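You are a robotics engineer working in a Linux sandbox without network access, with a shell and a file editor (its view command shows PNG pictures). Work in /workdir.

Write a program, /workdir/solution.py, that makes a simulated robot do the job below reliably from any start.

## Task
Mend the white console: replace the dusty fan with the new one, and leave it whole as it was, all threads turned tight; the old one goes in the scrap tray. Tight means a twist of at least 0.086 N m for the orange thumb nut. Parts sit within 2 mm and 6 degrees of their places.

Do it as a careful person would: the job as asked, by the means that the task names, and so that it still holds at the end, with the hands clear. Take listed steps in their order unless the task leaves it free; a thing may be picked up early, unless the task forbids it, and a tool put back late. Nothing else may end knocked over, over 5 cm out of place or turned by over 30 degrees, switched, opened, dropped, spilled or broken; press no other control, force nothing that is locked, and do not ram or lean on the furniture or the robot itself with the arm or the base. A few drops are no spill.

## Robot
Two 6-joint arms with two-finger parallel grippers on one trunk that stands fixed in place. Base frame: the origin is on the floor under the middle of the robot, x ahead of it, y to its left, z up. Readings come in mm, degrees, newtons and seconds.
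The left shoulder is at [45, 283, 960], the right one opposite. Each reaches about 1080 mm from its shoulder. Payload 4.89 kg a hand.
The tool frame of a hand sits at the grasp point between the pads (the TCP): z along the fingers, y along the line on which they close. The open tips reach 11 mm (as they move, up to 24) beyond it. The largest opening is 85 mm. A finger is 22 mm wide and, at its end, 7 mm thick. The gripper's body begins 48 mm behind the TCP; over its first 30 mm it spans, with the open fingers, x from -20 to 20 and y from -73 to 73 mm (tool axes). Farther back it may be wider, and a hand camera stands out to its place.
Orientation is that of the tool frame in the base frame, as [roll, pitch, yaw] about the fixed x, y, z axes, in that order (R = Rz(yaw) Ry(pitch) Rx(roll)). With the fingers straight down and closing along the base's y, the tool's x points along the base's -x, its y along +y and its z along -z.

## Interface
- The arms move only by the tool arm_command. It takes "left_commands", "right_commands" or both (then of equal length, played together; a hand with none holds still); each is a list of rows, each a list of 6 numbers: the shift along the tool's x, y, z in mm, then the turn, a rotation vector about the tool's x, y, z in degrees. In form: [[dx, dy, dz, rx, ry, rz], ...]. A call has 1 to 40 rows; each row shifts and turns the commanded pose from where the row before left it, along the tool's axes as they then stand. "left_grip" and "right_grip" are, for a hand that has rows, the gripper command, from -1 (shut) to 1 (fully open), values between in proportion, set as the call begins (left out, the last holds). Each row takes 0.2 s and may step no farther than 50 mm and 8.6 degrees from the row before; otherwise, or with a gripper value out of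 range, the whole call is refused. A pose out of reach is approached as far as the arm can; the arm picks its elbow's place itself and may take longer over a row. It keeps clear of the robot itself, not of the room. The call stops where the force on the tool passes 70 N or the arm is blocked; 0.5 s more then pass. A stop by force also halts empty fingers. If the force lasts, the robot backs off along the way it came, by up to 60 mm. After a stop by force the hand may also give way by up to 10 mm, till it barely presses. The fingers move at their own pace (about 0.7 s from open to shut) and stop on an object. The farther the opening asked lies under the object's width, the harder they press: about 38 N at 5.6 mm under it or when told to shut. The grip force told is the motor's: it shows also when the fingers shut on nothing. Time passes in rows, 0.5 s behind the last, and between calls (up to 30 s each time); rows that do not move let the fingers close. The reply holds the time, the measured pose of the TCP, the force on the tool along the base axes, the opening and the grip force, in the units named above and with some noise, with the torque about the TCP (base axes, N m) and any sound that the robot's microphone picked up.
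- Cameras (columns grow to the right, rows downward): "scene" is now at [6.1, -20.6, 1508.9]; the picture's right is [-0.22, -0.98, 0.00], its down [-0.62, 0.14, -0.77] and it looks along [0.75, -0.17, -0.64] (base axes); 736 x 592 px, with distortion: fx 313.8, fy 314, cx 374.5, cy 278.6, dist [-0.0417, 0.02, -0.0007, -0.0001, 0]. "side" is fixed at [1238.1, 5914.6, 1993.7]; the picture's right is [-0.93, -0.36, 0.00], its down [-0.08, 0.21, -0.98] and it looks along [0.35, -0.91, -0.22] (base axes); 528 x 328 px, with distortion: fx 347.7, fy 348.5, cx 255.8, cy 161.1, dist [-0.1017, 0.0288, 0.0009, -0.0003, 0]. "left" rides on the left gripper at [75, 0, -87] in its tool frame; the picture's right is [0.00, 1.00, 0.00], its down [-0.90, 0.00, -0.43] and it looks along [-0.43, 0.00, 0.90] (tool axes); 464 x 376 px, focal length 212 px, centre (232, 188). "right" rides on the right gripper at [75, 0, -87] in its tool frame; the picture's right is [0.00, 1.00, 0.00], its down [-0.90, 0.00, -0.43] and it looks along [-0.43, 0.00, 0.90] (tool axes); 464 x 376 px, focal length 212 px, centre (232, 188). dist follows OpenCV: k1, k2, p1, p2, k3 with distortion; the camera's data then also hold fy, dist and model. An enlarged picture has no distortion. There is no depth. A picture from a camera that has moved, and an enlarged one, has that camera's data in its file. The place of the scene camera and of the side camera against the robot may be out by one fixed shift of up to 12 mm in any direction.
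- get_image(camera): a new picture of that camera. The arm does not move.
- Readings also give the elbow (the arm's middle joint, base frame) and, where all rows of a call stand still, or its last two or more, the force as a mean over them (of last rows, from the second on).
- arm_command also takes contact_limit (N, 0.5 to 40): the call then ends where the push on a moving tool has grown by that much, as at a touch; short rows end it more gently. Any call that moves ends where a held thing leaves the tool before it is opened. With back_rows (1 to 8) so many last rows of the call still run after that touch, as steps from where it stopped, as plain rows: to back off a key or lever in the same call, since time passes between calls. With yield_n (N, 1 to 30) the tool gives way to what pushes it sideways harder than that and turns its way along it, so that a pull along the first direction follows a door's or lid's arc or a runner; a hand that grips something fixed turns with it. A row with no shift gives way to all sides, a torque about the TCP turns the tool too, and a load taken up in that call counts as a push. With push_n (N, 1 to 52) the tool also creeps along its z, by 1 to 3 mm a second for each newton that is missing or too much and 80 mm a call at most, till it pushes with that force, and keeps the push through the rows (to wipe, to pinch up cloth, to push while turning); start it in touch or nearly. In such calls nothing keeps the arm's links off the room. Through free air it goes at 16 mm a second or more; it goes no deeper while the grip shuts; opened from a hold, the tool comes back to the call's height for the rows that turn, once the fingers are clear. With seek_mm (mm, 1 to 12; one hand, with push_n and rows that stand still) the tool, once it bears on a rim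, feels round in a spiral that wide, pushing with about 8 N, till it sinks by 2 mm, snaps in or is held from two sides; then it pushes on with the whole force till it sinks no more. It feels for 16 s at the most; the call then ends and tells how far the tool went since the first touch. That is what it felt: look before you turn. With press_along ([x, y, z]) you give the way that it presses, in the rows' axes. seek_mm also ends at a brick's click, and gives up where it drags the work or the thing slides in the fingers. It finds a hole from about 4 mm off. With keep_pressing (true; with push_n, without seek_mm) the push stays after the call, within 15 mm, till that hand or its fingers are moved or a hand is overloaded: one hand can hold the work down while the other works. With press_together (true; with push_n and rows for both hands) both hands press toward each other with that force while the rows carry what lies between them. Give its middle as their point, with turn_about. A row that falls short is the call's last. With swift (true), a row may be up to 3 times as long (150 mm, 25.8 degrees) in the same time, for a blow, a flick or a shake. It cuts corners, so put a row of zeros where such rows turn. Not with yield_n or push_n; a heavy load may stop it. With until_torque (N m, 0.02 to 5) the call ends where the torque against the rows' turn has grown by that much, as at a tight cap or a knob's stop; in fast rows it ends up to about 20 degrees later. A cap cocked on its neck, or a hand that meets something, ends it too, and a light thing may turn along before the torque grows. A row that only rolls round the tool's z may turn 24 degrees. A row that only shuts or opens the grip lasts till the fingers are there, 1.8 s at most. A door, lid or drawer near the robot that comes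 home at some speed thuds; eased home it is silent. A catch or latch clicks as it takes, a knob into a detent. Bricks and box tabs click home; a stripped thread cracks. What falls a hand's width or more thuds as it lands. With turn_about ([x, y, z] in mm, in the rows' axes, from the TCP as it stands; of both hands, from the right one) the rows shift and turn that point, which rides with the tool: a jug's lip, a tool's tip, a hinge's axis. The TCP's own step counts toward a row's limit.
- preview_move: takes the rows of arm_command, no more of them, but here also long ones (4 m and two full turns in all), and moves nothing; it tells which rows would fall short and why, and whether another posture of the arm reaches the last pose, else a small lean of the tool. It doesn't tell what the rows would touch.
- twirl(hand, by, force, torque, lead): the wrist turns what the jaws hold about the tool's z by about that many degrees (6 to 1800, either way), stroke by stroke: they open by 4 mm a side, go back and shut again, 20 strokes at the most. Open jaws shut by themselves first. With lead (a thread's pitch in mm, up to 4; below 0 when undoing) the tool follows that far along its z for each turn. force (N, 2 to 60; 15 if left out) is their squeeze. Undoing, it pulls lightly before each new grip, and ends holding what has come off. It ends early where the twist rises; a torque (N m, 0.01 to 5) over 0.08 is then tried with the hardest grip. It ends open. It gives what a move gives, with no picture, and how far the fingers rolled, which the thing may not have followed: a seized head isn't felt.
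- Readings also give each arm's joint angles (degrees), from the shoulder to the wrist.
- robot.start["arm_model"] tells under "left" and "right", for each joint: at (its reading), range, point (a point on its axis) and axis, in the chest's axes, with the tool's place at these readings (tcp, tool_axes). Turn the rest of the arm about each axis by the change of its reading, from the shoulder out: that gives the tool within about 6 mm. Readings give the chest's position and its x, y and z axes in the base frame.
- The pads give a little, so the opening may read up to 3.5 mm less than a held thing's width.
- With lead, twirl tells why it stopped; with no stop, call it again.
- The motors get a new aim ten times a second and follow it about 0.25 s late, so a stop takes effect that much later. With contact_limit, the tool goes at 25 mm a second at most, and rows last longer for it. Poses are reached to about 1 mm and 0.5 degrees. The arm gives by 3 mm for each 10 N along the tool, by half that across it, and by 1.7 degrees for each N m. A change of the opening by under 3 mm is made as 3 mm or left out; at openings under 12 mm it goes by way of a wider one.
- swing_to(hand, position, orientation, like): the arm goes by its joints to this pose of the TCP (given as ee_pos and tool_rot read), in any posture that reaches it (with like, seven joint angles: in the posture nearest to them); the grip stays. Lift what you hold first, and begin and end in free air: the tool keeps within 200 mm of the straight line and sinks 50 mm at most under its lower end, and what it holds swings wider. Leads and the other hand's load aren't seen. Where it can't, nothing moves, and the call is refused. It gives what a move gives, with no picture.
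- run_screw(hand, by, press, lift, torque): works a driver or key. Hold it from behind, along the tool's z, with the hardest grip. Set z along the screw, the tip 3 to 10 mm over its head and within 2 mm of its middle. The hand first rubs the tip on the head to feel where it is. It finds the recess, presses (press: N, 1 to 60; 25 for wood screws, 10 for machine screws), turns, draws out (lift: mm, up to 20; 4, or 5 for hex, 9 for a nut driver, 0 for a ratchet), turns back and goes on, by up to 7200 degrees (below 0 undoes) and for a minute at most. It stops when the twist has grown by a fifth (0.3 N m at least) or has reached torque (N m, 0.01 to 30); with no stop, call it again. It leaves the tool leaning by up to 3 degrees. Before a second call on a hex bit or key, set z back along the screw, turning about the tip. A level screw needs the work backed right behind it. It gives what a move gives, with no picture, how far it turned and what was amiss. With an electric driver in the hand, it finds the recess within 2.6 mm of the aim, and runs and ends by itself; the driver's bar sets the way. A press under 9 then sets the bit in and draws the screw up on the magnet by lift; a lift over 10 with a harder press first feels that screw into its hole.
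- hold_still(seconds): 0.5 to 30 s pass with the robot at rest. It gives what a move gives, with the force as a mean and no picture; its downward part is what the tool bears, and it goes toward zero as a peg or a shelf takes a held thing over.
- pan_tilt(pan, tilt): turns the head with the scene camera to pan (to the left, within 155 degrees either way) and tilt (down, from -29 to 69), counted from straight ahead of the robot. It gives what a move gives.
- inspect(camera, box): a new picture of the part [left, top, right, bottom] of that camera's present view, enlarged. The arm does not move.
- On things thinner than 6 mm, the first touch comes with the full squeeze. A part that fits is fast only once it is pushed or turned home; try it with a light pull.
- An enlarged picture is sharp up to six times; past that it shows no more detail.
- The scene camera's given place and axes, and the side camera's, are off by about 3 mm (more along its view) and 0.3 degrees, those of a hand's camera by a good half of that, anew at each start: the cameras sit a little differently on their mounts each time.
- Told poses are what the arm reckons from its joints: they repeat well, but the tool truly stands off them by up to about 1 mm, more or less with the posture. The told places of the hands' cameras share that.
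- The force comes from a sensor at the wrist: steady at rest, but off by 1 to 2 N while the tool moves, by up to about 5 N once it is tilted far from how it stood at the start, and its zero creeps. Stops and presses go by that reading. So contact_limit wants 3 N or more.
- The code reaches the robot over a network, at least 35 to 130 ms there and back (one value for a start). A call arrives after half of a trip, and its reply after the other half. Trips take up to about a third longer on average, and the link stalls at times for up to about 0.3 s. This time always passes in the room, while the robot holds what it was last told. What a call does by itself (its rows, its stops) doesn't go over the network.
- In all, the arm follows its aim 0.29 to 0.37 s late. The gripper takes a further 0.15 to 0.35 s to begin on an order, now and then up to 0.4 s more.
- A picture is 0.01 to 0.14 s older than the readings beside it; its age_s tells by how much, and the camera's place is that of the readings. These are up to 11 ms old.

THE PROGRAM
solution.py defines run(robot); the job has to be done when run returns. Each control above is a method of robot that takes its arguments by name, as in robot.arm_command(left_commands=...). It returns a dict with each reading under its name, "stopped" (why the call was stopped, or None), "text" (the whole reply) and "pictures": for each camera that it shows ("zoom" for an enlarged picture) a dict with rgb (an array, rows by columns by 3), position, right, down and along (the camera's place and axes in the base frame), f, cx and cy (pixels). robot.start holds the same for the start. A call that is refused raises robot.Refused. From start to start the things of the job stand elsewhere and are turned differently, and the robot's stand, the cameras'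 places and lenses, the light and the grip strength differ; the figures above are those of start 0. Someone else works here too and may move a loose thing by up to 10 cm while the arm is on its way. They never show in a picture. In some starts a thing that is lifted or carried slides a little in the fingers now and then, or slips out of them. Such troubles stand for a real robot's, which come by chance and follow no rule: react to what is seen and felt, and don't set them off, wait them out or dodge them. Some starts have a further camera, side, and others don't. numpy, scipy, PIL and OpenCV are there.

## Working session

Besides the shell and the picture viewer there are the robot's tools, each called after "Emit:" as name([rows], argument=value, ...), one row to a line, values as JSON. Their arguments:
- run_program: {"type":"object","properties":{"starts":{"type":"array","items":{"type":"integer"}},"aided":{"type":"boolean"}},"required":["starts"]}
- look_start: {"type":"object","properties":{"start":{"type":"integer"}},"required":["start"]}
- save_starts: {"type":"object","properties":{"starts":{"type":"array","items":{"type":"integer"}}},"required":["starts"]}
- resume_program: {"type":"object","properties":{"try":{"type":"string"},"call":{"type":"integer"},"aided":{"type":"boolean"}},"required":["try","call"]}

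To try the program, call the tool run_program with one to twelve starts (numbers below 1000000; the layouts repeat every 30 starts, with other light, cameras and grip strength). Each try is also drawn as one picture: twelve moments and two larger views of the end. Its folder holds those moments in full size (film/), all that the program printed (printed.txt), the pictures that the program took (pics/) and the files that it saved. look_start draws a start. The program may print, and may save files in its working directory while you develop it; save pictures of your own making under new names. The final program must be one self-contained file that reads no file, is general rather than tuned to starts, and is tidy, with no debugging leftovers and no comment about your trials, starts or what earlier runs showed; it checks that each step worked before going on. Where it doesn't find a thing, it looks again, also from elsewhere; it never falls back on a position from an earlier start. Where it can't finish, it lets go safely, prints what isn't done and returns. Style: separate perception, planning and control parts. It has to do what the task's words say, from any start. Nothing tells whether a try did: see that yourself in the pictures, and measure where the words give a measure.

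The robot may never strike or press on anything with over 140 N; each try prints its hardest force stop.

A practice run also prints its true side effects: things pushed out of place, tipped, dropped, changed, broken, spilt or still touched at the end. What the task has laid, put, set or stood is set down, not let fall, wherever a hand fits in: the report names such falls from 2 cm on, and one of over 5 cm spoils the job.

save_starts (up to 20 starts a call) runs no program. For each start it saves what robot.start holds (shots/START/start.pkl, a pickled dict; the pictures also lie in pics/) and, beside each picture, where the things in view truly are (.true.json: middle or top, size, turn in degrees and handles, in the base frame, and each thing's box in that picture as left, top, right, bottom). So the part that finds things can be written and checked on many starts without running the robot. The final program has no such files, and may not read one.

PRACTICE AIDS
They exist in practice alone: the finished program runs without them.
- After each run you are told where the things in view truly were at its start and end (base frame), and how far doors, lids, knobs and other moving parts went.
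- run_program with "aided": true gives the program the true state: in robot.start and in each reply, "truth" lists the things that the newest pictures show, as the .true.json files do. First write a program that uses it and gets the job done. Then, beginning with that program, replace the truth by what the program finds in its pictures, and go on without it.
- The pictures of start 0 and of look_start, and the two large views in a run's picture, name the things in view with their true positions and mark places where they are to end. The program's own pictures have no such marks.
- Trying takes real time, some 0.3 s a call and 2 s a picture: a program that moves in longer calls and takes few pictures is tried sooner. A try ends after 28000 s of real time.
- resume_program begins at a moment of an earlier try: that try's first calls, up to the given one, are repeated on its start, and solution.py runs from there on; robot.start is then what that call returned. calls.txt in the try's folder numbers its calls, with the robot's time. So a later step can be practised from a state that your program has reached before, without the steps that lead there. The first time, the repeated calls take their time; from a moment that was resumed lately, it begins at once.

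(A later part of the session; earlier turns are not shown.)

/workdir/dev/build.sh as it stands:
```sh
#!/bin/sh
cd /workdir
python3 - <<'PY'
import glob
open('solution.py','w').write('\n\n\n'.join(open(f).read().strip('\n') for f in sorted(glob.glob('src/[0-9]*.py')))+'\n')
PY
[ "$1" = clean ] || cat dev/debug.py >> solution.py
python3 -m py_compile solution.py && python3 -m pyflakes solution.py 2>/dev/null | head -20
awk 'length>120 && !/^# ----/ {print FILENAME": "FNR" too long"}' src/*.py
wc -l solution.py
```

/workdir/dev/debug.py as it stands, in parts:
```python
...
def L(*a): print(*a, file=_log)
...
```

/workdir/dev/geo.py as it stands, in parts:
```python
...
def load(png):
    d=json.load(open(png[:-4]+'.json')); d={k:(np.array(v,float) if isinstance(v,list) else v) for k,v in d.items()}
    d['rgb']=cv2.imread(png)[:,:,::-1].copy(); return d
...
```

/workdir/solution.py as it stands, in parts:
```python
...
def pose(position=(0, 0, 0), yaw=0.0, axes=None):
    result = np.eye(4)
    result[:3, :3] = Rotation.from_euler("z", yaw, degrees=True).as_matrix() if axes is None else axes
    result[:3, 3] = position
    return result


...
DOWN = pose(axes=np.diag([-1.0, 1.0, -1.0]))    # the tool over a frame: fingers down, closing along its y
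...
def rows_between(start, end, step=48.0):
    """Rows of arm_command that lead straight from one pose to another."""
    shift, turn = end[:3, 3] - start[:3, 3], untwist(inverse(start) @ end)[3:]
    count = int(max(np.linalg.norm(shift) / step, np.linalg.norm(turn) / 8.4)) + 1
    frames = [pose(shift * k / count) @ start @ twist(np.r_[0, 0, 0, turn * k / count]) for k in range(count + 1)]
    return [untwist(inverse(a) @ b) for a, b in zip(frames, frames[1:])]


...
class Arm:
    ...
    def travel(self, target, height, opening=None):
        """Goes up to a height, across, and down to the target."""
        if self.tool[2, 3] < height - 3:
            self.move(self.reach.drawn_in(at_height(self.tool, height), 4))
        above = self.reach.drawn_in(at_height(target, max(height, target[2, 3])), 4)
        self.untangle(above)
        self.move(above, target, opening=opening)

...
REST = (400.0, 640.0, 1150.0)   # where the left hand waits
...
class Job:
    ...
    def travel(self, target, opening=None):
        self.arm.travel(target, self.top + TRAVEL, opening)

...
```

View /workdir/dev/t.png

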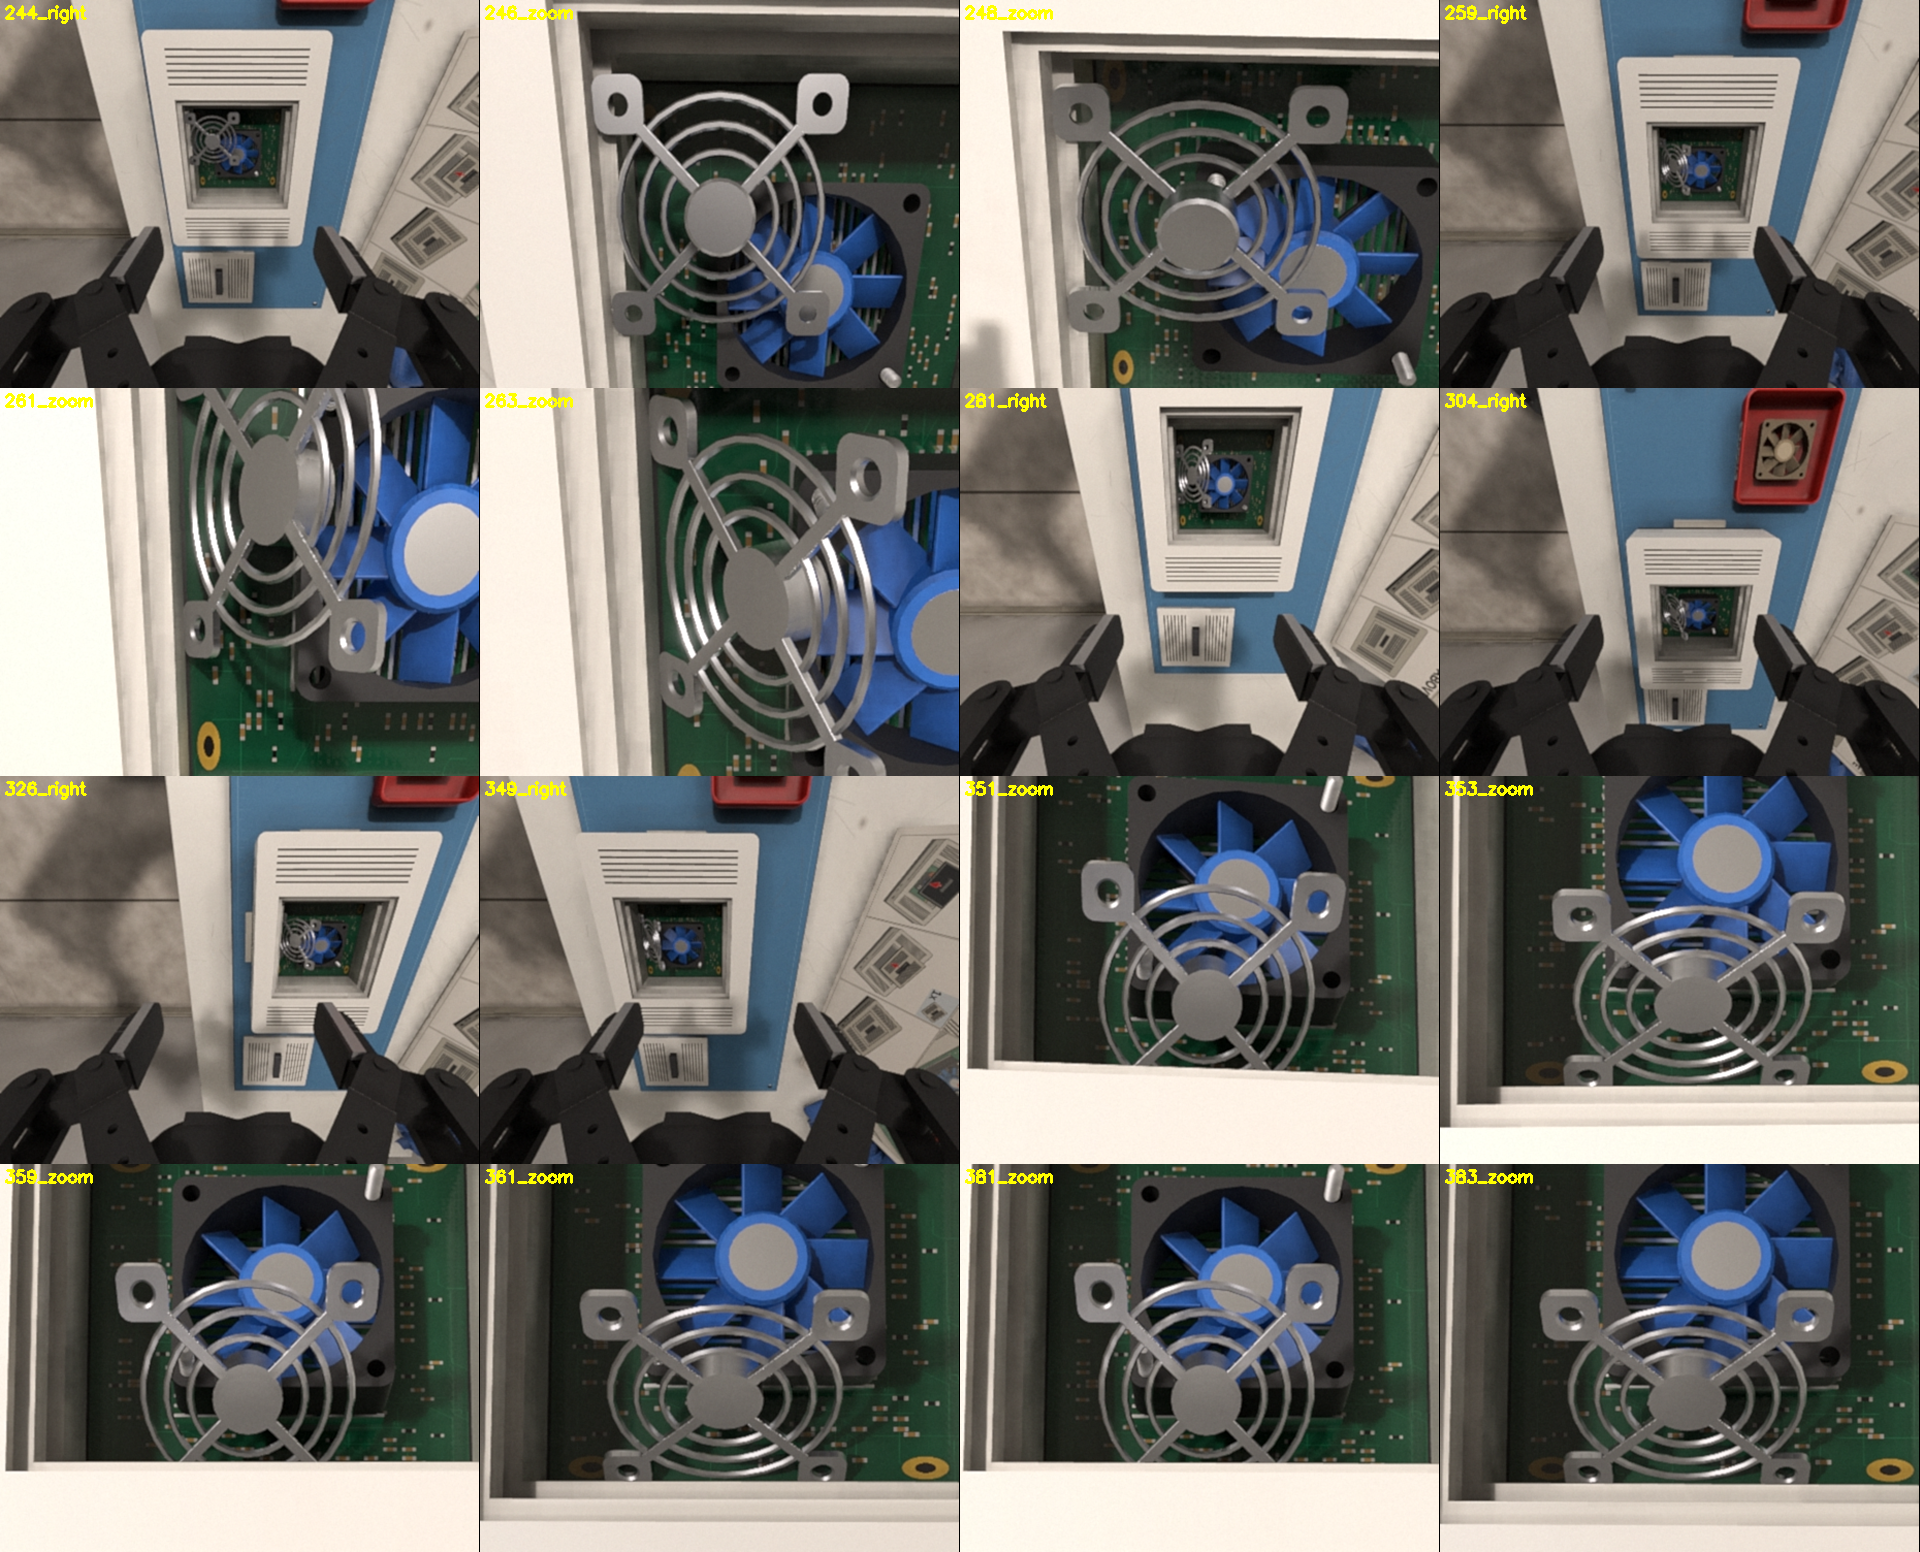

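```bash
cd /workdir && cat dev/ex/drop_base.py dev/ex/drop.py dev/ex/misread.py | head -120; cat > dev/ex/nearbase.py <<'E'

def _exp(j):
    a = j.arm; r = j.robot.r
    j.helper.travel(pose(REST) @ DOWN, REST[2])
    L('feet', a.reach.foot, j.helper.reach.foot)
    a.travel(pose((450, 200, 980), -45) @ DOWN, 1000, 85)
    def pv(T):
        rows = [[float(v) for v in row] for row in rows_between(a.tool, T)]
        try: return r.preview_move(right_commands=rows)['text'].replace('\n', ' | ')
        except r.Refused as e: return 'refused %s' % e
    for z in (868, 768):
        for xy in ((312, 291), (280, 291), (340, 291), (312, 200), (280, 200), (250, 100), (250, 0), (312, 400)):
            for yaw in (-45, 45, -135):
                L(z, xy, yaw, pv(pose((*xy, z), yaw) @ DOWN)[:420])
    T = pose((312, 291, 880), -45) @ DOWN
    rep = r.arm_command(right_commands=[[float(v) for v in row] for row in rows_between(a.tool, T)])
    L(rep['text'])
_EXPERIMENT = _exp
Job.let_go = lambda self: None
E
dev/build.sh && cat dev/ex/nearbase.py >> solution.py
```

```text
def _drop(job, part, u, v, moving=0):
    """let go of the part at (u, v) of the console, from the carry height"""
    arm = job.arm
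    if arm.load and tilt_of(arm.held) > 8: job.attempt(job.lay_aside); print('    laid', _true(_TN[part.name]))
    job.attempt(job.take, part)
    at = job.console @ pose((u, v, 0))
    if moving:
        job.hover(at @ pose((-moving * 110, 0, 0)))
        rows = rows_between(arm.tool, pose(job.console[:3, 0] * moving * 150) @ arm.tool)
        try: arm.play(rows, opening=part.kind.grip_width + 25)
        except Mishap: pass
    else:
        job.carry_over(at); arm.play([STILL] * 3, opening=part.kind.grip_width + 20)
    arm.load = None; part.place = arm.tool @ arm.held; part.dropped = True; part.seated = False
    arm.play([STILL] * 5, opening=85); arm.look()
    t = _t[0]; c = _calls[0]; n = _n[0]
    print('DROP', part.name, u, v, moving, '->', _true(_TN[part.name])); L('DROP', part.name, u, v, _true(_TN[part.name]))
    job.attempt(job.take, part)
    ok = part.kind is NUT or job.measure_held()
    print('    back in %.0fs, %d calls, views %d-%d' % (_t[0] - t, _calls[0] - c, n, _n[0]), ok, untwist(grasp_of(part.kind) @ arm.held), _true(_TN[part.name]))
def _drop(job, part, u, v, moving=0):
    """let go of the part at (u, v) of the console, from the carry height"""
    arm = job.arm
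    if arm.load and tilt_of(arm.held) > 8: job.attempt(job.lay_aside); print('    laid', _true(_TN[part.name]))
    job.attempt(job.take, part)
    at = job.console @ pose((u, v, 0))
    if moving:
        job.hover(at @ pose((-moving * 110, 0, 0)))
        rows = rows_between(arm.tool, pose(job.console[:3, 0] * moving * 150) @ arm.tool)
        try: arm.play(rows, opening=part.kind.grip_width + 25)
        except Mishap: pass
    else:
        job.carry_over(at); arm.play([STILL] * 3, opening=part.kind.grip_width + 20)
    arm.load = None; part.place = arm.tool @ arm.held; part.dropped = True; part.seated = False
    arm.play([STILL] * 5, opening=85); arm.look()
    t = _t[0]; c = _calls[0]; n = _n[0]
    print('DROP', part.name, u, v, moving, '->', _true(_TN[part.name])); L('DROP', part.name, u, v, _true(_TN[part.name]))
    job.attempt(job.take, part)
    ok = part.kind is NUT or job.measure_held()
    print('    back in %.0fs, %d calls, views %d-%d' % (_t[0] - t, _calls[0] - c, n, _n[0]), ok, untwist(grasp_of(part.kind) @ arm.held), _true(_TN[part.name]))
def _EXPERIMENT(job):
    print('tray', _C(job.tray.place), 'fan', _C(job.new_fan.place))
    for a in [(-200,0,0),(-100,0,1),(-95,10,0),(-112,0,0),(-145,0,0),(-215,96,0),(-215,45,0),(-75,0,0),(60,0,1),(-135,0,0),(-20,0,1),(-126,0,0),(-55,0,0)]: _drop(job, job.guard, *a)
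    job.attempt(job.lay_aside)

def _EXPERIMENT(job):
    todo = _steps(job)[_RESUME['step']:]
    part = job.guard
    job.attempt(job.pick_up, part)
    saved = dict(RIGHTED); real = job.take_back
    def fake(p):
        job.take_back = real
        RIGHTED.clear(); RIGHTED.update(saved)
        p.kind, p.place = [s for s in sides_of(p.kind, p.place) if s[0] is GUARD][0]
        return real(p)
    job.take_back = fake
    RIGHTED.clear(); RIGHTED[GUARD] = UPTURNED_GUARD
    try: job.turn_over(part)
    except Mishap as m: print('staged:', m)
    RIGHTED.clear(); RIGHTED.update(saved)
    job.attempt(*todo[0][1:])
1993 solution.py
```

Emit:
run_program(starts=[115], aided=true)

```text
start 115: the program ran to its end; ended at 12 s after 52 calls; force stops 0; side effects: none; picture: runs/070_start115/film.png
truly, at the start (base frame, mm): new fan middle [473.0, 152.0, 757.0], turned -66.0 degrees; fan hatch middle [711.0, 32.0, 821.0], turned -45.0 degrees; scrap top [626.0, 251.0, 754.0], turned -45.0 degrees; white console middle [711.0, 32.0, 784.0], turned -45.0 degrees; scrap tray middle [626.0, 251.0, 762.0], turned -45.0 degrees; yellow small plug middle [534.0, 394.0, 749.0], turned 135.0 degrees; blue flat plug middle [512.0, 426.0, 749.0], turned 135.0 degrees; purple small plug middle [478.0, 445.0, 749.0], turned 135.0 degrees; red flat plug middle [457.0, 478.0, 749.0], turned 135.0 degrees; console work board middle [732.0, 53.0, 749.0], turned -45.0 degrees; green small plug middle [423.0, 498.0, 749.0], turned 135.0 degrees; yellow lead middle [633.0, 494.0, 747.0]
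truly, at the end (base frame, mm): new fan middle [473.0, 152.0, 757.0], turned -66.0 degrees; fan hatch middle [711.0, 32.0, 821.0], turned -45.0 degrees; scrap top [626.0, 251.0, 754.0], turned -45.0 degrees; purple small plug middle [478.0, 445.0, 749.0], turned 135.0 degrees; red flat plug middle [457.0, 478.0, 749.0], turned 135.0 degrees; green small plug middle [423.0, 498.0, 749.0], turned 135.0 degrees; blue flat plug middle [512.0, 426.0, 749.0], turned 135.0 degrees; yellow small plug middle [534.0, 394.0, 749.0], turned 135.0 degrees; scrap tray middle [626.0, 251.0, 762.0], turned -45.0 degrees; purple lead middle [578.0, 545.0, 747.0]; lead mat middle [582.0, 549.0, 742.0], turned -45.0 degrees; green lead middle [523.0, 598.0, 747.0]; yellow lead middle [633.0, 494.0, 747.0]; red lead middle [559.0, 580.0, 747.0]; blue lead middle [614.0, 527.0, 747.0]
The new fan is in, the console is closed, and the dusty fan lies in the scrap tray.
time 7.0 calls 3 views 0
```

```bash
cd /workdir && cp dev/solution_f.py solution.py; cut -c1-420 runs/070_start115/log.txt
```

```text
  #1 t1 LEFT n2 {} [ 485.3  279.8 1150. ] y180.00 t0.10 [ 1. -9.  0. 97. 88. 90.  1.] F [-0.3, 0.0, 0.2] FR [0.1, 0.0, -0.1] w 85.1 0.1 
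      TRUE new fan [473. 152. 750.] y-66.00 t0.00 tilt 0 {}
      TRUE fan hatch [711.  32. 812.] y-45.00 t0.00 tilt 0 {}
      TRUE white console [711.  32. 750.] y-45.00 t0.00 tilt 0 {}
      TRUE scrap tray [626. 251. 750.] y-45.00 t0.00 tilt 0 {}
  #2 t4 LEFT n10 {} [ 399.2  640.3 1150. ] y180.00 t0.10 [-52. -15.   0. 102.  87.  90. -52.] F [-0.2, -0.3, 0.4] FR [-0.2, 0.0, -0.5] w 85.1 0.2 
feet [  60.1 -420.1  960.1] [ 60.1 419.9 960.1]
  #3 t7  n13 {'t_grip': 1.0} [449.8 200.2 979.1] y-44.80 t0.22 j92 F [-0.3, 0.1, 0.0] Tz 0.01 w 85.1 0.1 
868 (312, 291) -45 right hand would fall short: row 5 (row 5: the arm would meet the other arm; short by 20.0 mm and 0.0 degrees; no clear posture reaches the last pose from here; it does with the tool turned by [-11.0, 11.0, 0.0] degrees about the base axes)
868 (312, 291) 45 every row is in reach
868 (312, 291) -135 right hand would fall short: row 10, 11 (row 10: joint 6 at its end (1 is at the shoulder); short by 20.0 mm and 9.0 degrees; another posture of the arm reaches the last pose)
868 (280, 291) -45 right hand would fall short: row 4, 5 (row 4: the arm would meet the other arm; short by 13.0 mm and 0.0 degrees; no clear posture reaches the last pose from here; it does with the tool turned by [0.0, 30.0, 0.0] degrees about the base axes)
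868 (280, 291) 45 right hand would fall short: row 10, 11 (row 10: the arm would meet the other arm; short by 8.0 mm and 3.0 degrees; no clear posture reaches the last pose from here)
868 (280, 291) -135 right hand would fall short: row 9, 10, 11 (row 9: joint 6 at its end (1 is at the shoulder); short by 6.0 mm and 3.0 degrees; no clear posture reaches the last pose from here)
868 (340, 291) -45 every row is in reach
868 (340, 291) 45 every row is in reach
868 (340, 291) -135 right hand would fall short: row 10, 11 (row 10: joint 6 at its end (1 is at the shoulder); short by 16.0 mm and 8.0 degrees; another posture of the arm reaches the last pose)
868 (312, 200) -45 every row is in reach
868 (312, 200) 45 every row is in reach
868 (312, 200) -135 right hand would fall short: row 10, 11 (row 10: joint 6 at its end (1 is at the shoulder); short by 12.0 mm and 6.0 degrees; another posture of the arm reaches the last pose)
868 (280, 200) -45 right hand would fall short: row 5 (row 5: the arm would meet the other arm; short by 15.0 mm and 0.0 degrees; no clear posture reaches the last pose from here; it does with the tool turned by [0.0, 15.0, 0.0] degrees about the base axes)
868 (280, 200) 45 every row is in reach
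868 (280, 200) -135 right hand would fall short: row 10, 11 (row 10: joint 6 at its end (1 is at the shoulder); short by 18.0 mm and 8.0 degrees; another posture of the arm reaches the last pose)
868 (250, 100) -45 every row is in reach
868 (250, 100) 45 every row is in reach
868 (250, 100) -135 right hand would fall short: row 10, 11 (row 10: joint 6 at its end (1 is at the shoulder); short by 16.0 mm and 6.0 degrees; another posture of the arm reaches the last pose)
868 (250, 0) -45 every row is in reach
868 (250, 0) 45 every row is in reach
868 (250, 0) -135 right hand would fall short: row 11 (row 11: joint 6 at its end (1 is at the shoulder); short by 27.0 mm and 8.0 degrees; another posture of the arm reaches the last pose)
868 (312, 400) -45 every row is in reach
868 (312, 400) 45 right hand would fall short: row 9, 10, 11 (row 9: the arm would meet the other arm; short by 3.0 mm and 1.0 degrees; no clear posture reaches the last pose from here; it does with the tool turned by [11.0, 11.0, 0.0] degrees about the base axes)
868 (312, 400) -135 right hand would fall short: row 9, 10, 11 (row 9: joint 6 at its end (1 is at the shoulder); short by 10.0 mm and 4.0 degrees; another posture of the arm reaches the last pose)
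768 (312, 291) -45 every row is in reach
768 (312, 291) 45 every row is in reach
768 (312, 291) -135 right hand would fall short: row 10, 11 (row 10: joint 6 at its end (1 is at the shoulder); short by 26.0 mm and 9.0 degrees; another posture of the arm reaches the last pose)
768 (280, 291) -45 right hand would fall short: row 5, 6 (row 5: the arm would meet the other arm; short by 28.0 mm and 0.0 degrees; no clear posture reaches the last pose from here; it does with the tool turned by [-11.0, 11.0, 0.0] degrees about the base axes)
768 (280, 291) 45 right hand would fall short: row 11 (row 11: the arm would meet the other arm; short by 5.0 mm and 2.0 degrees; no clear posture reaches the last pose from here; it does with the tool turned by [-11.0, 11.0, 0.0] degrees about the base axes)
768 (280, 291) -135 right hand would fall short: row 9, 10, 11 (row 9: joint 6 at its end (1 is at the shoulder); short by 7.0 mm and 3.0 degrees; no clear posture reaches the last pose from here; it does with the tool turned by [11.0, 11.0, 0.0] degrees about the base axes)
768 (340, 291) -45 every row is in reach
768 (340, 291) 45 every row is in reach
768 (340, 291) -135 right hand would fall short: row 10, 11 (row 10: joint 6 at its end (1 is at the shoulder); short by 22.0 mm and 8.0 degrees; another posture of the arm reaches the last pose)
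768 (312, 200) -45 every row is in reach
768 (312, 200) 45 every row is in reach
768 (312, 200) -135 right hand would fall short: row 10, 11 (row 10: joint 6 at its end (1 is at the shoulder); short by 16.0 mm and 6.0 degrees; another posture of the arm reaches the last pose)
768 (280, 200) -45 every row is in reach
768 (280, 200) 45 every row is in reach
768 (280, 200) -135 right hand would fall short: row 10, 11 (row 10: joint 6 at its end (1 is at the shoulder); short by 23.0 mm and 8.0 degrees; another posture of the arm reaches the last pose)
768 (250, 100) -45 every row is in reach
768 (250, 100) 45 every row is in reach
768 (250, 100) -135 right hand would fall short: row 10, 11 (row 10: joint 6 at its end (1 is at the shoulder); short by 19.0 mm and 6.0 degrees; another posture of the arm reaches the last pose)
768 (250, 0) -45 every row is in reach
768 (250, 0) 45 every row is in reach
768 (250, 0) -135 right hand would fall short: row 11 (row 11: joint 6 at its end (1 is at the shoulder); short by 31.0 mm and 8.0 degrees; another posture of the arm reaches the last pose)
768 (312, 400) -45 right hand would fall short: row 7 (row 7: the arm would meet the other arm; short by 33.0 mm and 0.0 degrees; no clear posture reaches the last pose from here; it does with the tool turned by [11.0, 11.0, 0.0] degrees about the base axes)
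768 (312, 400) 45 right hand would fall short: row 10, 11 (row 10: the arm would meet the other arm; short by 4.0 mm and 1.0 degrees; no clear posture reaches the last pose from here; it does with the tool turned by [11.0, 11.0, 0.0] degrees about the base axes)
768 (312, 400) -135 right hand would fall short: row 9, 10, 11 (row 9: joint 6 at its end (1 is at the shoulder); short by 11.0 mm and 4.0 degrees; no clear posture reaches the last pose from here; it does with the tool turned by [11.0, 11.0, 0.0] degrees about the base axes)
t: 12.2
left_ee_pos: [399.2, 640.2, 1150.0]
left_tool_rot: [-179.9, 0.0, 180.0]
left_contact_force: [-0.1, -0.7, -0.1]
left_ft_torque: [0.08, 0.0, -0.01]
left_width: 85.1
left_finger_force: 0.2
left_joint angles: [-52.3, -14.9, 0.0, 101.8, 86.7, 90.0, -52.3]
left_elbow: [-1.2, 328.8, 1371.0]
right_ee_pos: [323.9, 284.2, 888.5]
right_tool_rot: [179.6, 0.1, 134.7]
right_contact_force: [0.0, 0.1, -0.2]
right_ft_torque: [0.0, -0.01, 0.01]
right_width: 85.1
right_finger_force: 0.0
right_joint angles: [59.2, 40.7, 0.0, 72.2, 113.2, 90.2, 104.6]
right_elbow: [196.0, -177.9, 1282.1]
right hand out of reach, approached as far as the arm can: row 5 (row 5: the arm would meet the other arm; short by 16.0 mm and 0.0 degrees)
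right joints allow a turn about the tool's z of: [70.0, 0.0]
chest position: [-0.0, 0.0, 960.1]
chest axes: [[1.0, 0.0001, 0.0], [-0.0001, 1.0, -0.0001], [0.0, 0.0001, 1.0]]
head pan, tilt: [12.5, 50.5]
```

```bash
cd /workdir && ls runs | awk -F_ '{print $1}' | uniq -c | tail -30 | tr '\n' ';'; echo; python3 - <<'E'
import glob,pickle,numpy as np,json,re
np.set_printoptions(precision=0,suppress=True,linewidth=200)
seen={}
for f in sorted(glob.glob('runs/*/state02.pkl')):
    s=pickle.load(open(f,'rb')); n=int(f.split('start')[1].split('/')[0].split('_')[0])%30
    seen[n]=(f,s)
H=np.array([190,318])
for n,(f,s) in sorted(seen.items()):
    c=s['console']; d=lambda T: np.hypot(*(T[:2,3]-H))
    print(n,f.split('/')[1],'console',c[:3,3],'yaw %.0f'%np.degrees(np.arctan2(c[1,0],c[0,0])),'spots',np.array([d(v) for v in s['spots'].values()]),'fan %.0f'%d(s['parts'][4]['place']),'tray %.0f'%d(s['parts'][7]['place']), 'bench' , [int(v[2,3]-c[2,3]<-72) for v in s['spots'].values()])
E
```

```text
     12 041;     12 042;      1 043;      1 044;      1 045;      1 046;      1 047;      1 048;     12 049;      1 050;      1 051;      1 052;      1 053;      1 054;      1 055;      1 056;      1 057;     12 058;      1 059;     12 060;      2 061;      1 062;      1 063;      1 064;      1 065;      1 066;      1 067;      1 068;     12 069;      1 070;
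0 041_start60 console [ 711. -110.  818.] yaw -45 spots [932. 243. 908. 508. 403.] fan 451 tray 484 bench [0, 1, 0, 0, 0]
1 041_start61 console [781. -38. 818.] yaw -45 spots [259. 935. 503. 413. 425.] fan 395 tray 525 bench [1, 0, 0, 0, 0]
2 041_start62 console [781. -39. 818.] yaw -45 spots [936. 259. 501. 453. 412.] fan 402 tray 524 bench [0, 1, 0, 0, 0]
3 041_start63 console [ 781. -180.  818.] yaw -45 spots [ 331. 1031.  584.  518.  519.] fan 591 tray 579 bench [1, 0, 0, 0, 0]
4 041_start64 console [ 852. -110.  818.] yaw -45 spots [350. 394. 610. 627. 585.] fan 503 tray 614 bench [1, 1, 0, 0, 0]
5 041_start65 console [ 425. -480.  818.] yaw -90 spots [ 410. 1077. 1078.  660. 1025.] fan 556 tray 670 bench [1, 0, 0, 0, 0]
6 042_start66 console [711. -39. 818.] yaw -45 spots [880. 207. 348. 326. 845.] fan 419 tray 457 bench [0, 1, 0, 0, 0]
7 042_start67 console [817.  -3. 817.] yaw -45 spots [263. 339. 523. 480. 885.] fan 405 tray 551 bench [1, 1, 0, 0, 0]
8 042_start68 console [ 852. -109.  818.] yaw -45 spots [349. 393. 990. 484. 742.] fan 561 tray 567 bench [1, 1, 0, 0, 1]
9 042_start69 console [746. -74. 818.] yaw -45 spots [926. 244. 501. 438. 387.] fan 452 tray 502 bench [0, 1, 0, 0, 0]
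10 042_start70 console [746.  -3. 817.] yaw -45 spots [218. 890. 454. 385. 346.] fan 409 tray 481 bench [1, 0, 0, 0, 0]
11 042_start71 console [745.  67. 818.] yaw -45 spots [850. 204. 342. 311. 374.] fan 401 tray 471 bench [0, 1, 0, 0, 0]
12 042_start72 console [853. -39. 818.] yaw -45 spots [313. 380. 586. 578. 935.] fan 475 tray 594 bench [1, 1, 0, 0, 0]
13 042_start73 console [746.  -4. 818.] yaw -45 spots [886. 212. 291. 471. 479.] fan 378 tray 483 bench [0, 1, 1, 0, 0]
14 042_start74 console [ 710. -109.  818.] yaw -45 spots [930. 250. 907. 370. 382.] fan 453 tray 482 bench [0, 1, 0, 0, 0]
15 042_start75 console [ 746. -145.  818.] yaw -45 spots [977. 293. 539. 561. 475.] fan 476 tray 531 bench [0, 1, 0, 0, 0]
16 042_start76 console [817. -74. 818.] yaw -45 spots [300. 351. 941. 577. 449.] fan 493 tray 569 bench [1, 1, 0, 0, 0]
17 042_start77 console [710. -39. 818.] yaw -45 spots [190. 884. 435. 367. 377.] fan 441 tray 457 bench [1, 0, 0, 0, 0]
18 049_start78 console [ 426. -530.  818.] yaw -90 spots [ 450. 1126. 1122.  711.  661.] fan 627 tray 713 bench [1, 0, 0, 0, 0]
19 049_start79 console [ 710. -110.  818.] yaw -45 spots [931. 243. 908. 371. 361.] fan 450 tray 483 bench [0, 1, 0, 0, 0]
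20 049_start80 console [746.  -3. 818.] yaw -45 spots [885. 211. 291. 330. 361.] fan 407 tray 481 bench [0, 1, 1, 0, 0]
21 061_start111 console [ 425. -480.  818.] yaw -90 spots [ 406. 1077. 1078.  663. 1023.] fan 579 tray 670 bench [1, 0, 0, 0, 0]
22 049_start82 console [ 425. -529.  818.] yaw -90 spots [1126.  451. 1125.  764. 1070.] fan 600 tray 658 bench [0, 1, 0, 0, 0]
23 061_start113 console [ 781. -110.  818.] yaw -45 spots [980. 298. 351. 443. 410.] fan 503 tray 547 bench [0, 1, 1, 0, 0]
24 049_start84 console [747.  -2. 818.] yaw -45 spots [890. 216. 462. 467. 403.] fan 366 tray 482 bench [0, 1, 0, 0, 0]
25 049_start85 console [710.  32. 818.] yaw -45 spots [841. 192. 985. 422. 430.] fan 328 tray 440 bench [0, 1, 1, 0, 0]
26 049_start86 console [ 746. -145.  819.] yaw -45 spots [977. 288. 573. 560. 513.] fan 471 tray 471 bench [0, 1, 0, 0, 0]
27 049_start87 console [710. -39. 817.] yaw -45 spots [193. 884. 357. 843. 355.] fan 436 tray 456 bench [1, 0, 0, 0, 0]
28 049_start88 console [ 746. -145.  818.] yaw -45 spots [977. 297. 332. 456. 433.] fan 517 tray 531 bench [0, 1, 1, 0, 0]
29 049_start89 console [ 781. -109.  817.] yaw -45 spots [979. 293. 348. 433. 437.] fan 513 tray 547 bench [0, 1, 1, 0, 0]
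```

```bash
cd /workdir && cat src/30_spot.py; grep -n "^def \|^class " src/20_vision.py
```

```text
# ======================================================================================================
# Perception: finding things from afar
# ======================================================================================================

def console_pattern(half, grain, yaw):
    """How bright the closed console and the mat round it are in red, seen from above, and where that holds."""
    steps = np.arange(-round(half / grain), round(half / grain) + 1) * grain
    points = carry(pose(yaw=-yaw), np.stack([*np.meshgrid(steps, steps), np.zeros((len(steps),) * 2)], -1))
    u, v = np.abs(points[..., 0]), np.abs(points[..., 1])
    pattern = np.select([(u < 32) & (v < 8), (u < 52) & (v > 15) & (v < 57), (u > 77) & (u < 113) & (v < 70),
                         (u < 125) & (v < 90)], [0.2, 0.65, 0.7, 1.0], 0.55)
    return cv2.GaussianBlur(pattern.astype(np.float32), (0, 0), 0.8), ((u < 135) & (v < 100)).astype(np.float32)


def spot_console(view, plane, reach, grain=4.0):
    """How much (up to 1) the likeliest place within reach of a plane's origin looks like the console, and its pose."""
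    half = CONSOLE.radius + 15
    image, seen = view.from_above(plane, reach + half, grain)
    red, seen = cv2.GaussianBlur(image[..., 0] / 255, (0, 0), 0.8) * seen, seen.astype(np.float32)
    best = (0.0, plane)
    for yaw in range(0, 180, 3):
        pattern, mask = console_pattern(half, grain, yaw)
        area, a, aa, b, bb, ab = (cv2.matchTemplate(first, second * mask, cv2.TM_CCORR) for first, second in (
            (seen, 1), (red, 1), (red * red, 1), (seen, pattern), (seen, pattern * pattern), (red, pattern)))
        area = np.maximum(area, 1)
        spread = (aa - a * a / area + 1e-3 * area) * (bb - b * b / area + 1e-3 * area)
        score = (ab - a * b / area) / np.sqrt(np.maximum(spread, 1e-6)) * np.minimum(area / mask.sum() / 0.8, 1)
        row, column = np.unravel_index(score.argmax(), score.shape)
        if score[row, column] > best[0]:
            x, y = (np.array([column, row]) - (len(score) - 1) / 2) * grain
            best = (float(score[row, column]), plane @ pose((x, y, 0), yaw))
    return best


def white_balance(view, console):
    """The gains of red, green and blue that make the console's top a light grey."""
    return 205 / np.percentile(view.colours(carry(console, box((0, 0), (72, 80), 0)[:, :3])), 70, axis=0)


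def is_blue(colours):
    return tint(colours)[..., 2] - tint(colours)[..., 0] > 0.12


def is_brown(colours):
    return (tint(colours)[..., 0] - tint(colours)[..., 2] > 0.03) & (tint(colours)[..., 0] < 0.48)


def is_orange(colours):
    red, green, blue = np.moveaxis(tint(colours), -1, 0)
    return (red > 0.44) & (green - blue > 0.1 * (red - blue)) & (green - blue < 0.6 * (red - blue))


def is_red(colours):
    return (tint(colours)[..., 0] > 0.46) & ~is_orange(colours)


def is_grey(colours):
    return np.ptp(tint(colours), axis=-1) < 0.08


def orange_patch(view, point):
    """The pixels of the orange patch that is nearest to a point and not too small for a nut, or None."""
    colours = cv2.GaussianBlur(view.rgb, (0, 0), 1)
    shaded = (colours[..., 0] > 1.15 * colours[..., 1] + 1) & (colours[..., 0] < 90) & ~is_red(colours)
    mask = cv2.morphologyEx((is_orange(colours) | shaded).astype(np.uint8), cv2.MORPH_OPEN, np.ones((3, 3)))
    _, labels, stats, middles = cv2.connectedComponentsWithStats(mask)
    large = 1 + np.flatnonzero(stats[1:, cv2.CC_STAT_AREA] > 50 * view.pixels_per_mm(point) ** 2)
    if not len(large):
        return None
    return np.argwhere(labels == large[np.linalg.norm(middles[large] - view.project(point), axis=1).argmin()])[:, ::-1]


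def extents(patches):
    """How far each patch of pixels reaches in each of a number of directions."""
    return np.concatenate([(pixels @ circle((0, 0), 1, 0)[:, :2].T).max(0) for pixels in patches])


def locate_toppled_nut(views, guess):
    """Fits of a nut that lies at a steep tilt near a guess, by its outlines in pictures from different places."""
    def misfit(middle):
        hull = carry(middle @ inverse(NUT_MIDDLE), NUT_HULL)
        return extents([view.project(hull) for view in views]) - outlines, np.ones(len(outlines))

    patches = [orange_patch(view, guess[:3, 3]) for view in views]
    if any(patch is None for patch in patches):
        return []
    outlines, scale, fits = extents(patches), views[0].pixels_per_mm(guess[:3, 3]), []
    slack = np.array([30, 30, 30, 40, 40, 1])
    for yaw, tilt in product(range(0, 360, 60), (50, 130)):
        start = guess @ NUT_MIDDLE @ pose(yaw=yaw) @ pitched(tilt)
        middle = start @ twist(solve(lambda s: misfit(start @ twist(s)), np.zeros(6), slack, 1.0, rounds=12))
        quality = 0.85 * np.exp(-(misfit(middle)[0] / scale / 0.9) ** 2).mean()   # outlines tell less than edges
        fits.append(Fit(NUT, middle @ inverse(NUT_MIDDLE), quality, seen=1.0))
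    return sorted((found for found in fits if tilt_of(found.place) > STEEP), key=lambda found: -found.merit)


def shows_collar(view, place):
    """Tells whether a standing nut, seen from straight above, has the ring of shade that lies round its collar."""
    rings = np.array([circle((0, 0), radius, 9)[:, :3] for radius in (3.6, 5.6, 7.0)])
    inner, ring, outer = np.median(view.sample(view.project(carry(place, rings)))[..., 0], axis=1)
    return ring < 0.975 * min(inner, outer)


def locate_nut(views, guess, levels):
    """Fits of a nut that lies near a guess: upright, upside down or toppled. The first view is from above."""
    toppled = locate_toppled_nut(views, guess)
    outlined = [pose((found.place @ NUT_MIDDLE)[:3, 3]) @ inverse(NUT_MIDDLE) for found in toppled[:1]]
    guesses = [guess, *[place for place in outlined if np.linalg.norm((place - guess)[:3, 3]) > 10]]
    standing = [found for place in guesses for found in locate_in_both(views, NUT, place, levels)]
    for found in standing:
        if shows_collar(views[0], found.place):
            found.place = found.place @ NUT_MIDDLE @ pitched(180) @ inverse(NUT_MIDDLE)
    return standing + toppled


def locate_loose(views, kind, guess, levels):
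    """Fits of a thing that lies near a guess, with any side up."""
    if kind.is_nut:
        return locate_nut(views, guess, levels)
    fits = []
    for side, place in sides_of(kind, guess):
        leads = locate_in_both(views, side, place, levels)
        fits += leads + [found for lead in leads[:4] for other, there in sides_of(side, lead.place) if other is not side
                         for found in fit_in_both(views, other, there)]
    return fits


@dataclass(eq=False)
class Part:
    """One thing of the job."""
    name: str
    kind: Kind
    colour: object          # a test that the colours at the marks pass
    marks: np.ndarray
    seat: np.ndarray = None     # its pose in the console
    rim: float = 0.0            # the height over the seat at which it meets what guides it
    push: float = 10.0          # the force in N that takes it home
    place: np.ndarray = None    # where it was last seen, laid or held
    seated: bool = False
    dropped: bool = False

    def has_colour(self, view, place):
        colours = view.colours(carry(place, self.marks[:, :3]))
        return len(colours) > 0 and self.colour(colours).mean() > 0.5

    def best_of(self, view, fits):
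        """The first of the fits that is good and has the right colour, or None."""
        return next((f for f in fits if f.merit >= self.kind.good and self.has_colour(view, f.place)), None)


class Ground:
    """A map, in the console's frame, of where the mat and the bench are seen to be bare."""
    HALF, GRAIN = 700.0, 4.0
    FRONT, BACK = -190.0, 120.0     # the bench is used no farther than this from the console's middle line

    def __init__(self):
        steps = np.arange(-self.HALF, self.HALF + 1, self.GRAIN)
        self.xy = np.stack(np.meshgrid(steps, steps), -1)
        self.bare = {level: np.zeros(self.xy.shape[:2], bool) for level in (BOARD_TOP, BENCH_TOP)}

    def plain(self, view, console, level):
        """The colours at a level, and where they are near, in sight and without an edge but a shadow's soft one."""
        image, seen = view.from_above(raised(console, level), self.HALF, self.GRAIN / 2)
        sharp, soft = (cv2.GaussianBlur(16 * np.sqrt(image), (0, 0), blur) for blur in (1.2, 4.0))
        slopes = [np.hypot(*np.gradient(picture, axis=(0, 1))).max(-1) for picture in (sharp, sharp - soft)]
        near = np.linalg.norm(carry(inverse(console), view.camera[:3, 3])[:2] - self.xy, axis=-1) < 400
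        smooth = (seen & ((slopes[0] < 3) | (slopes[1] < 1.8))).astype(np.uint8)
        return (sharp[::2, ::2] / 16) ** 2, cv2.erode(smooth, np.ones((2, 2)))[::2, ::2] * near

    def add(self, view, console):
        view = view.behind(*view.screens, (console, CONSOLE_BODY))
        colours, plain = self.plain(view, console, BOARD_TOP)
        self.bare[BOARD_TOP] |= cv2.morphologyEx(plain * is_blue(colours), cv2.MORPH_OPEN, np.ones((5, 5))) > 0
        colours, plain = self.plain(view, console, BENCH_TOP)
        pale = plain * is_grey(colours) * (colours.mean(-1) > 60) * (self.xy[..., 1] < self.BACK)
        _, patches = cv2.connectedComponents(cv2.morphologyEx(pale, cv2.MORPH_OPEN, np.ones((5, 5))))
        known = (cv2.dilate(self.bare[BOARD_TOP].astype(np.uint8), np.ones((15, 15))) > 0) | self.bare[BENCH_TOP]
        beside_mat = np.bincount(patches[known], minlength=patches.max() + 1)
        self.bare[BENCH_TOP] |= (patches > 0) & (beside_mat[patches] > 20)


5:def camera_pose(picture):
10:def tint(colours):
15:def ray_hits_boxes(eye, points, boxes):
27:class View:
106:def thinned(shape, count):
110:def edge_likeness(image, seen, kind):
124:def direction_index(x, y, sign):
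128:def squareness(eye, positions, normals):
134:def search(view, kind, plane, reach, yaws, count=3):
161:class TiltedSearch:
218:def match_edges(view, kind, place, span):
251:def solve(misfit, state, slack, noise, rounds=3):
268:def edge_misfit(views, matches, place):
275:class Fit:
293:def fit(views, kind, guess, slack, spans=(2.0, 1.4, 1.0, 0.7, 0.5)):
307:def calibrate(views, places, top):
329:def locate(view, kind, guesses, reach, swing, slack, count=3):
339:def locate_tilted(view, kind, plane, reach, floor_at):
346:def poses_near(kind, guess, levels):
357:def fit_in_both(views, kind, lead):
367:def locate_in_both(views, kind, guess, levels):
375:def locate_held(view, kind, guess):
```

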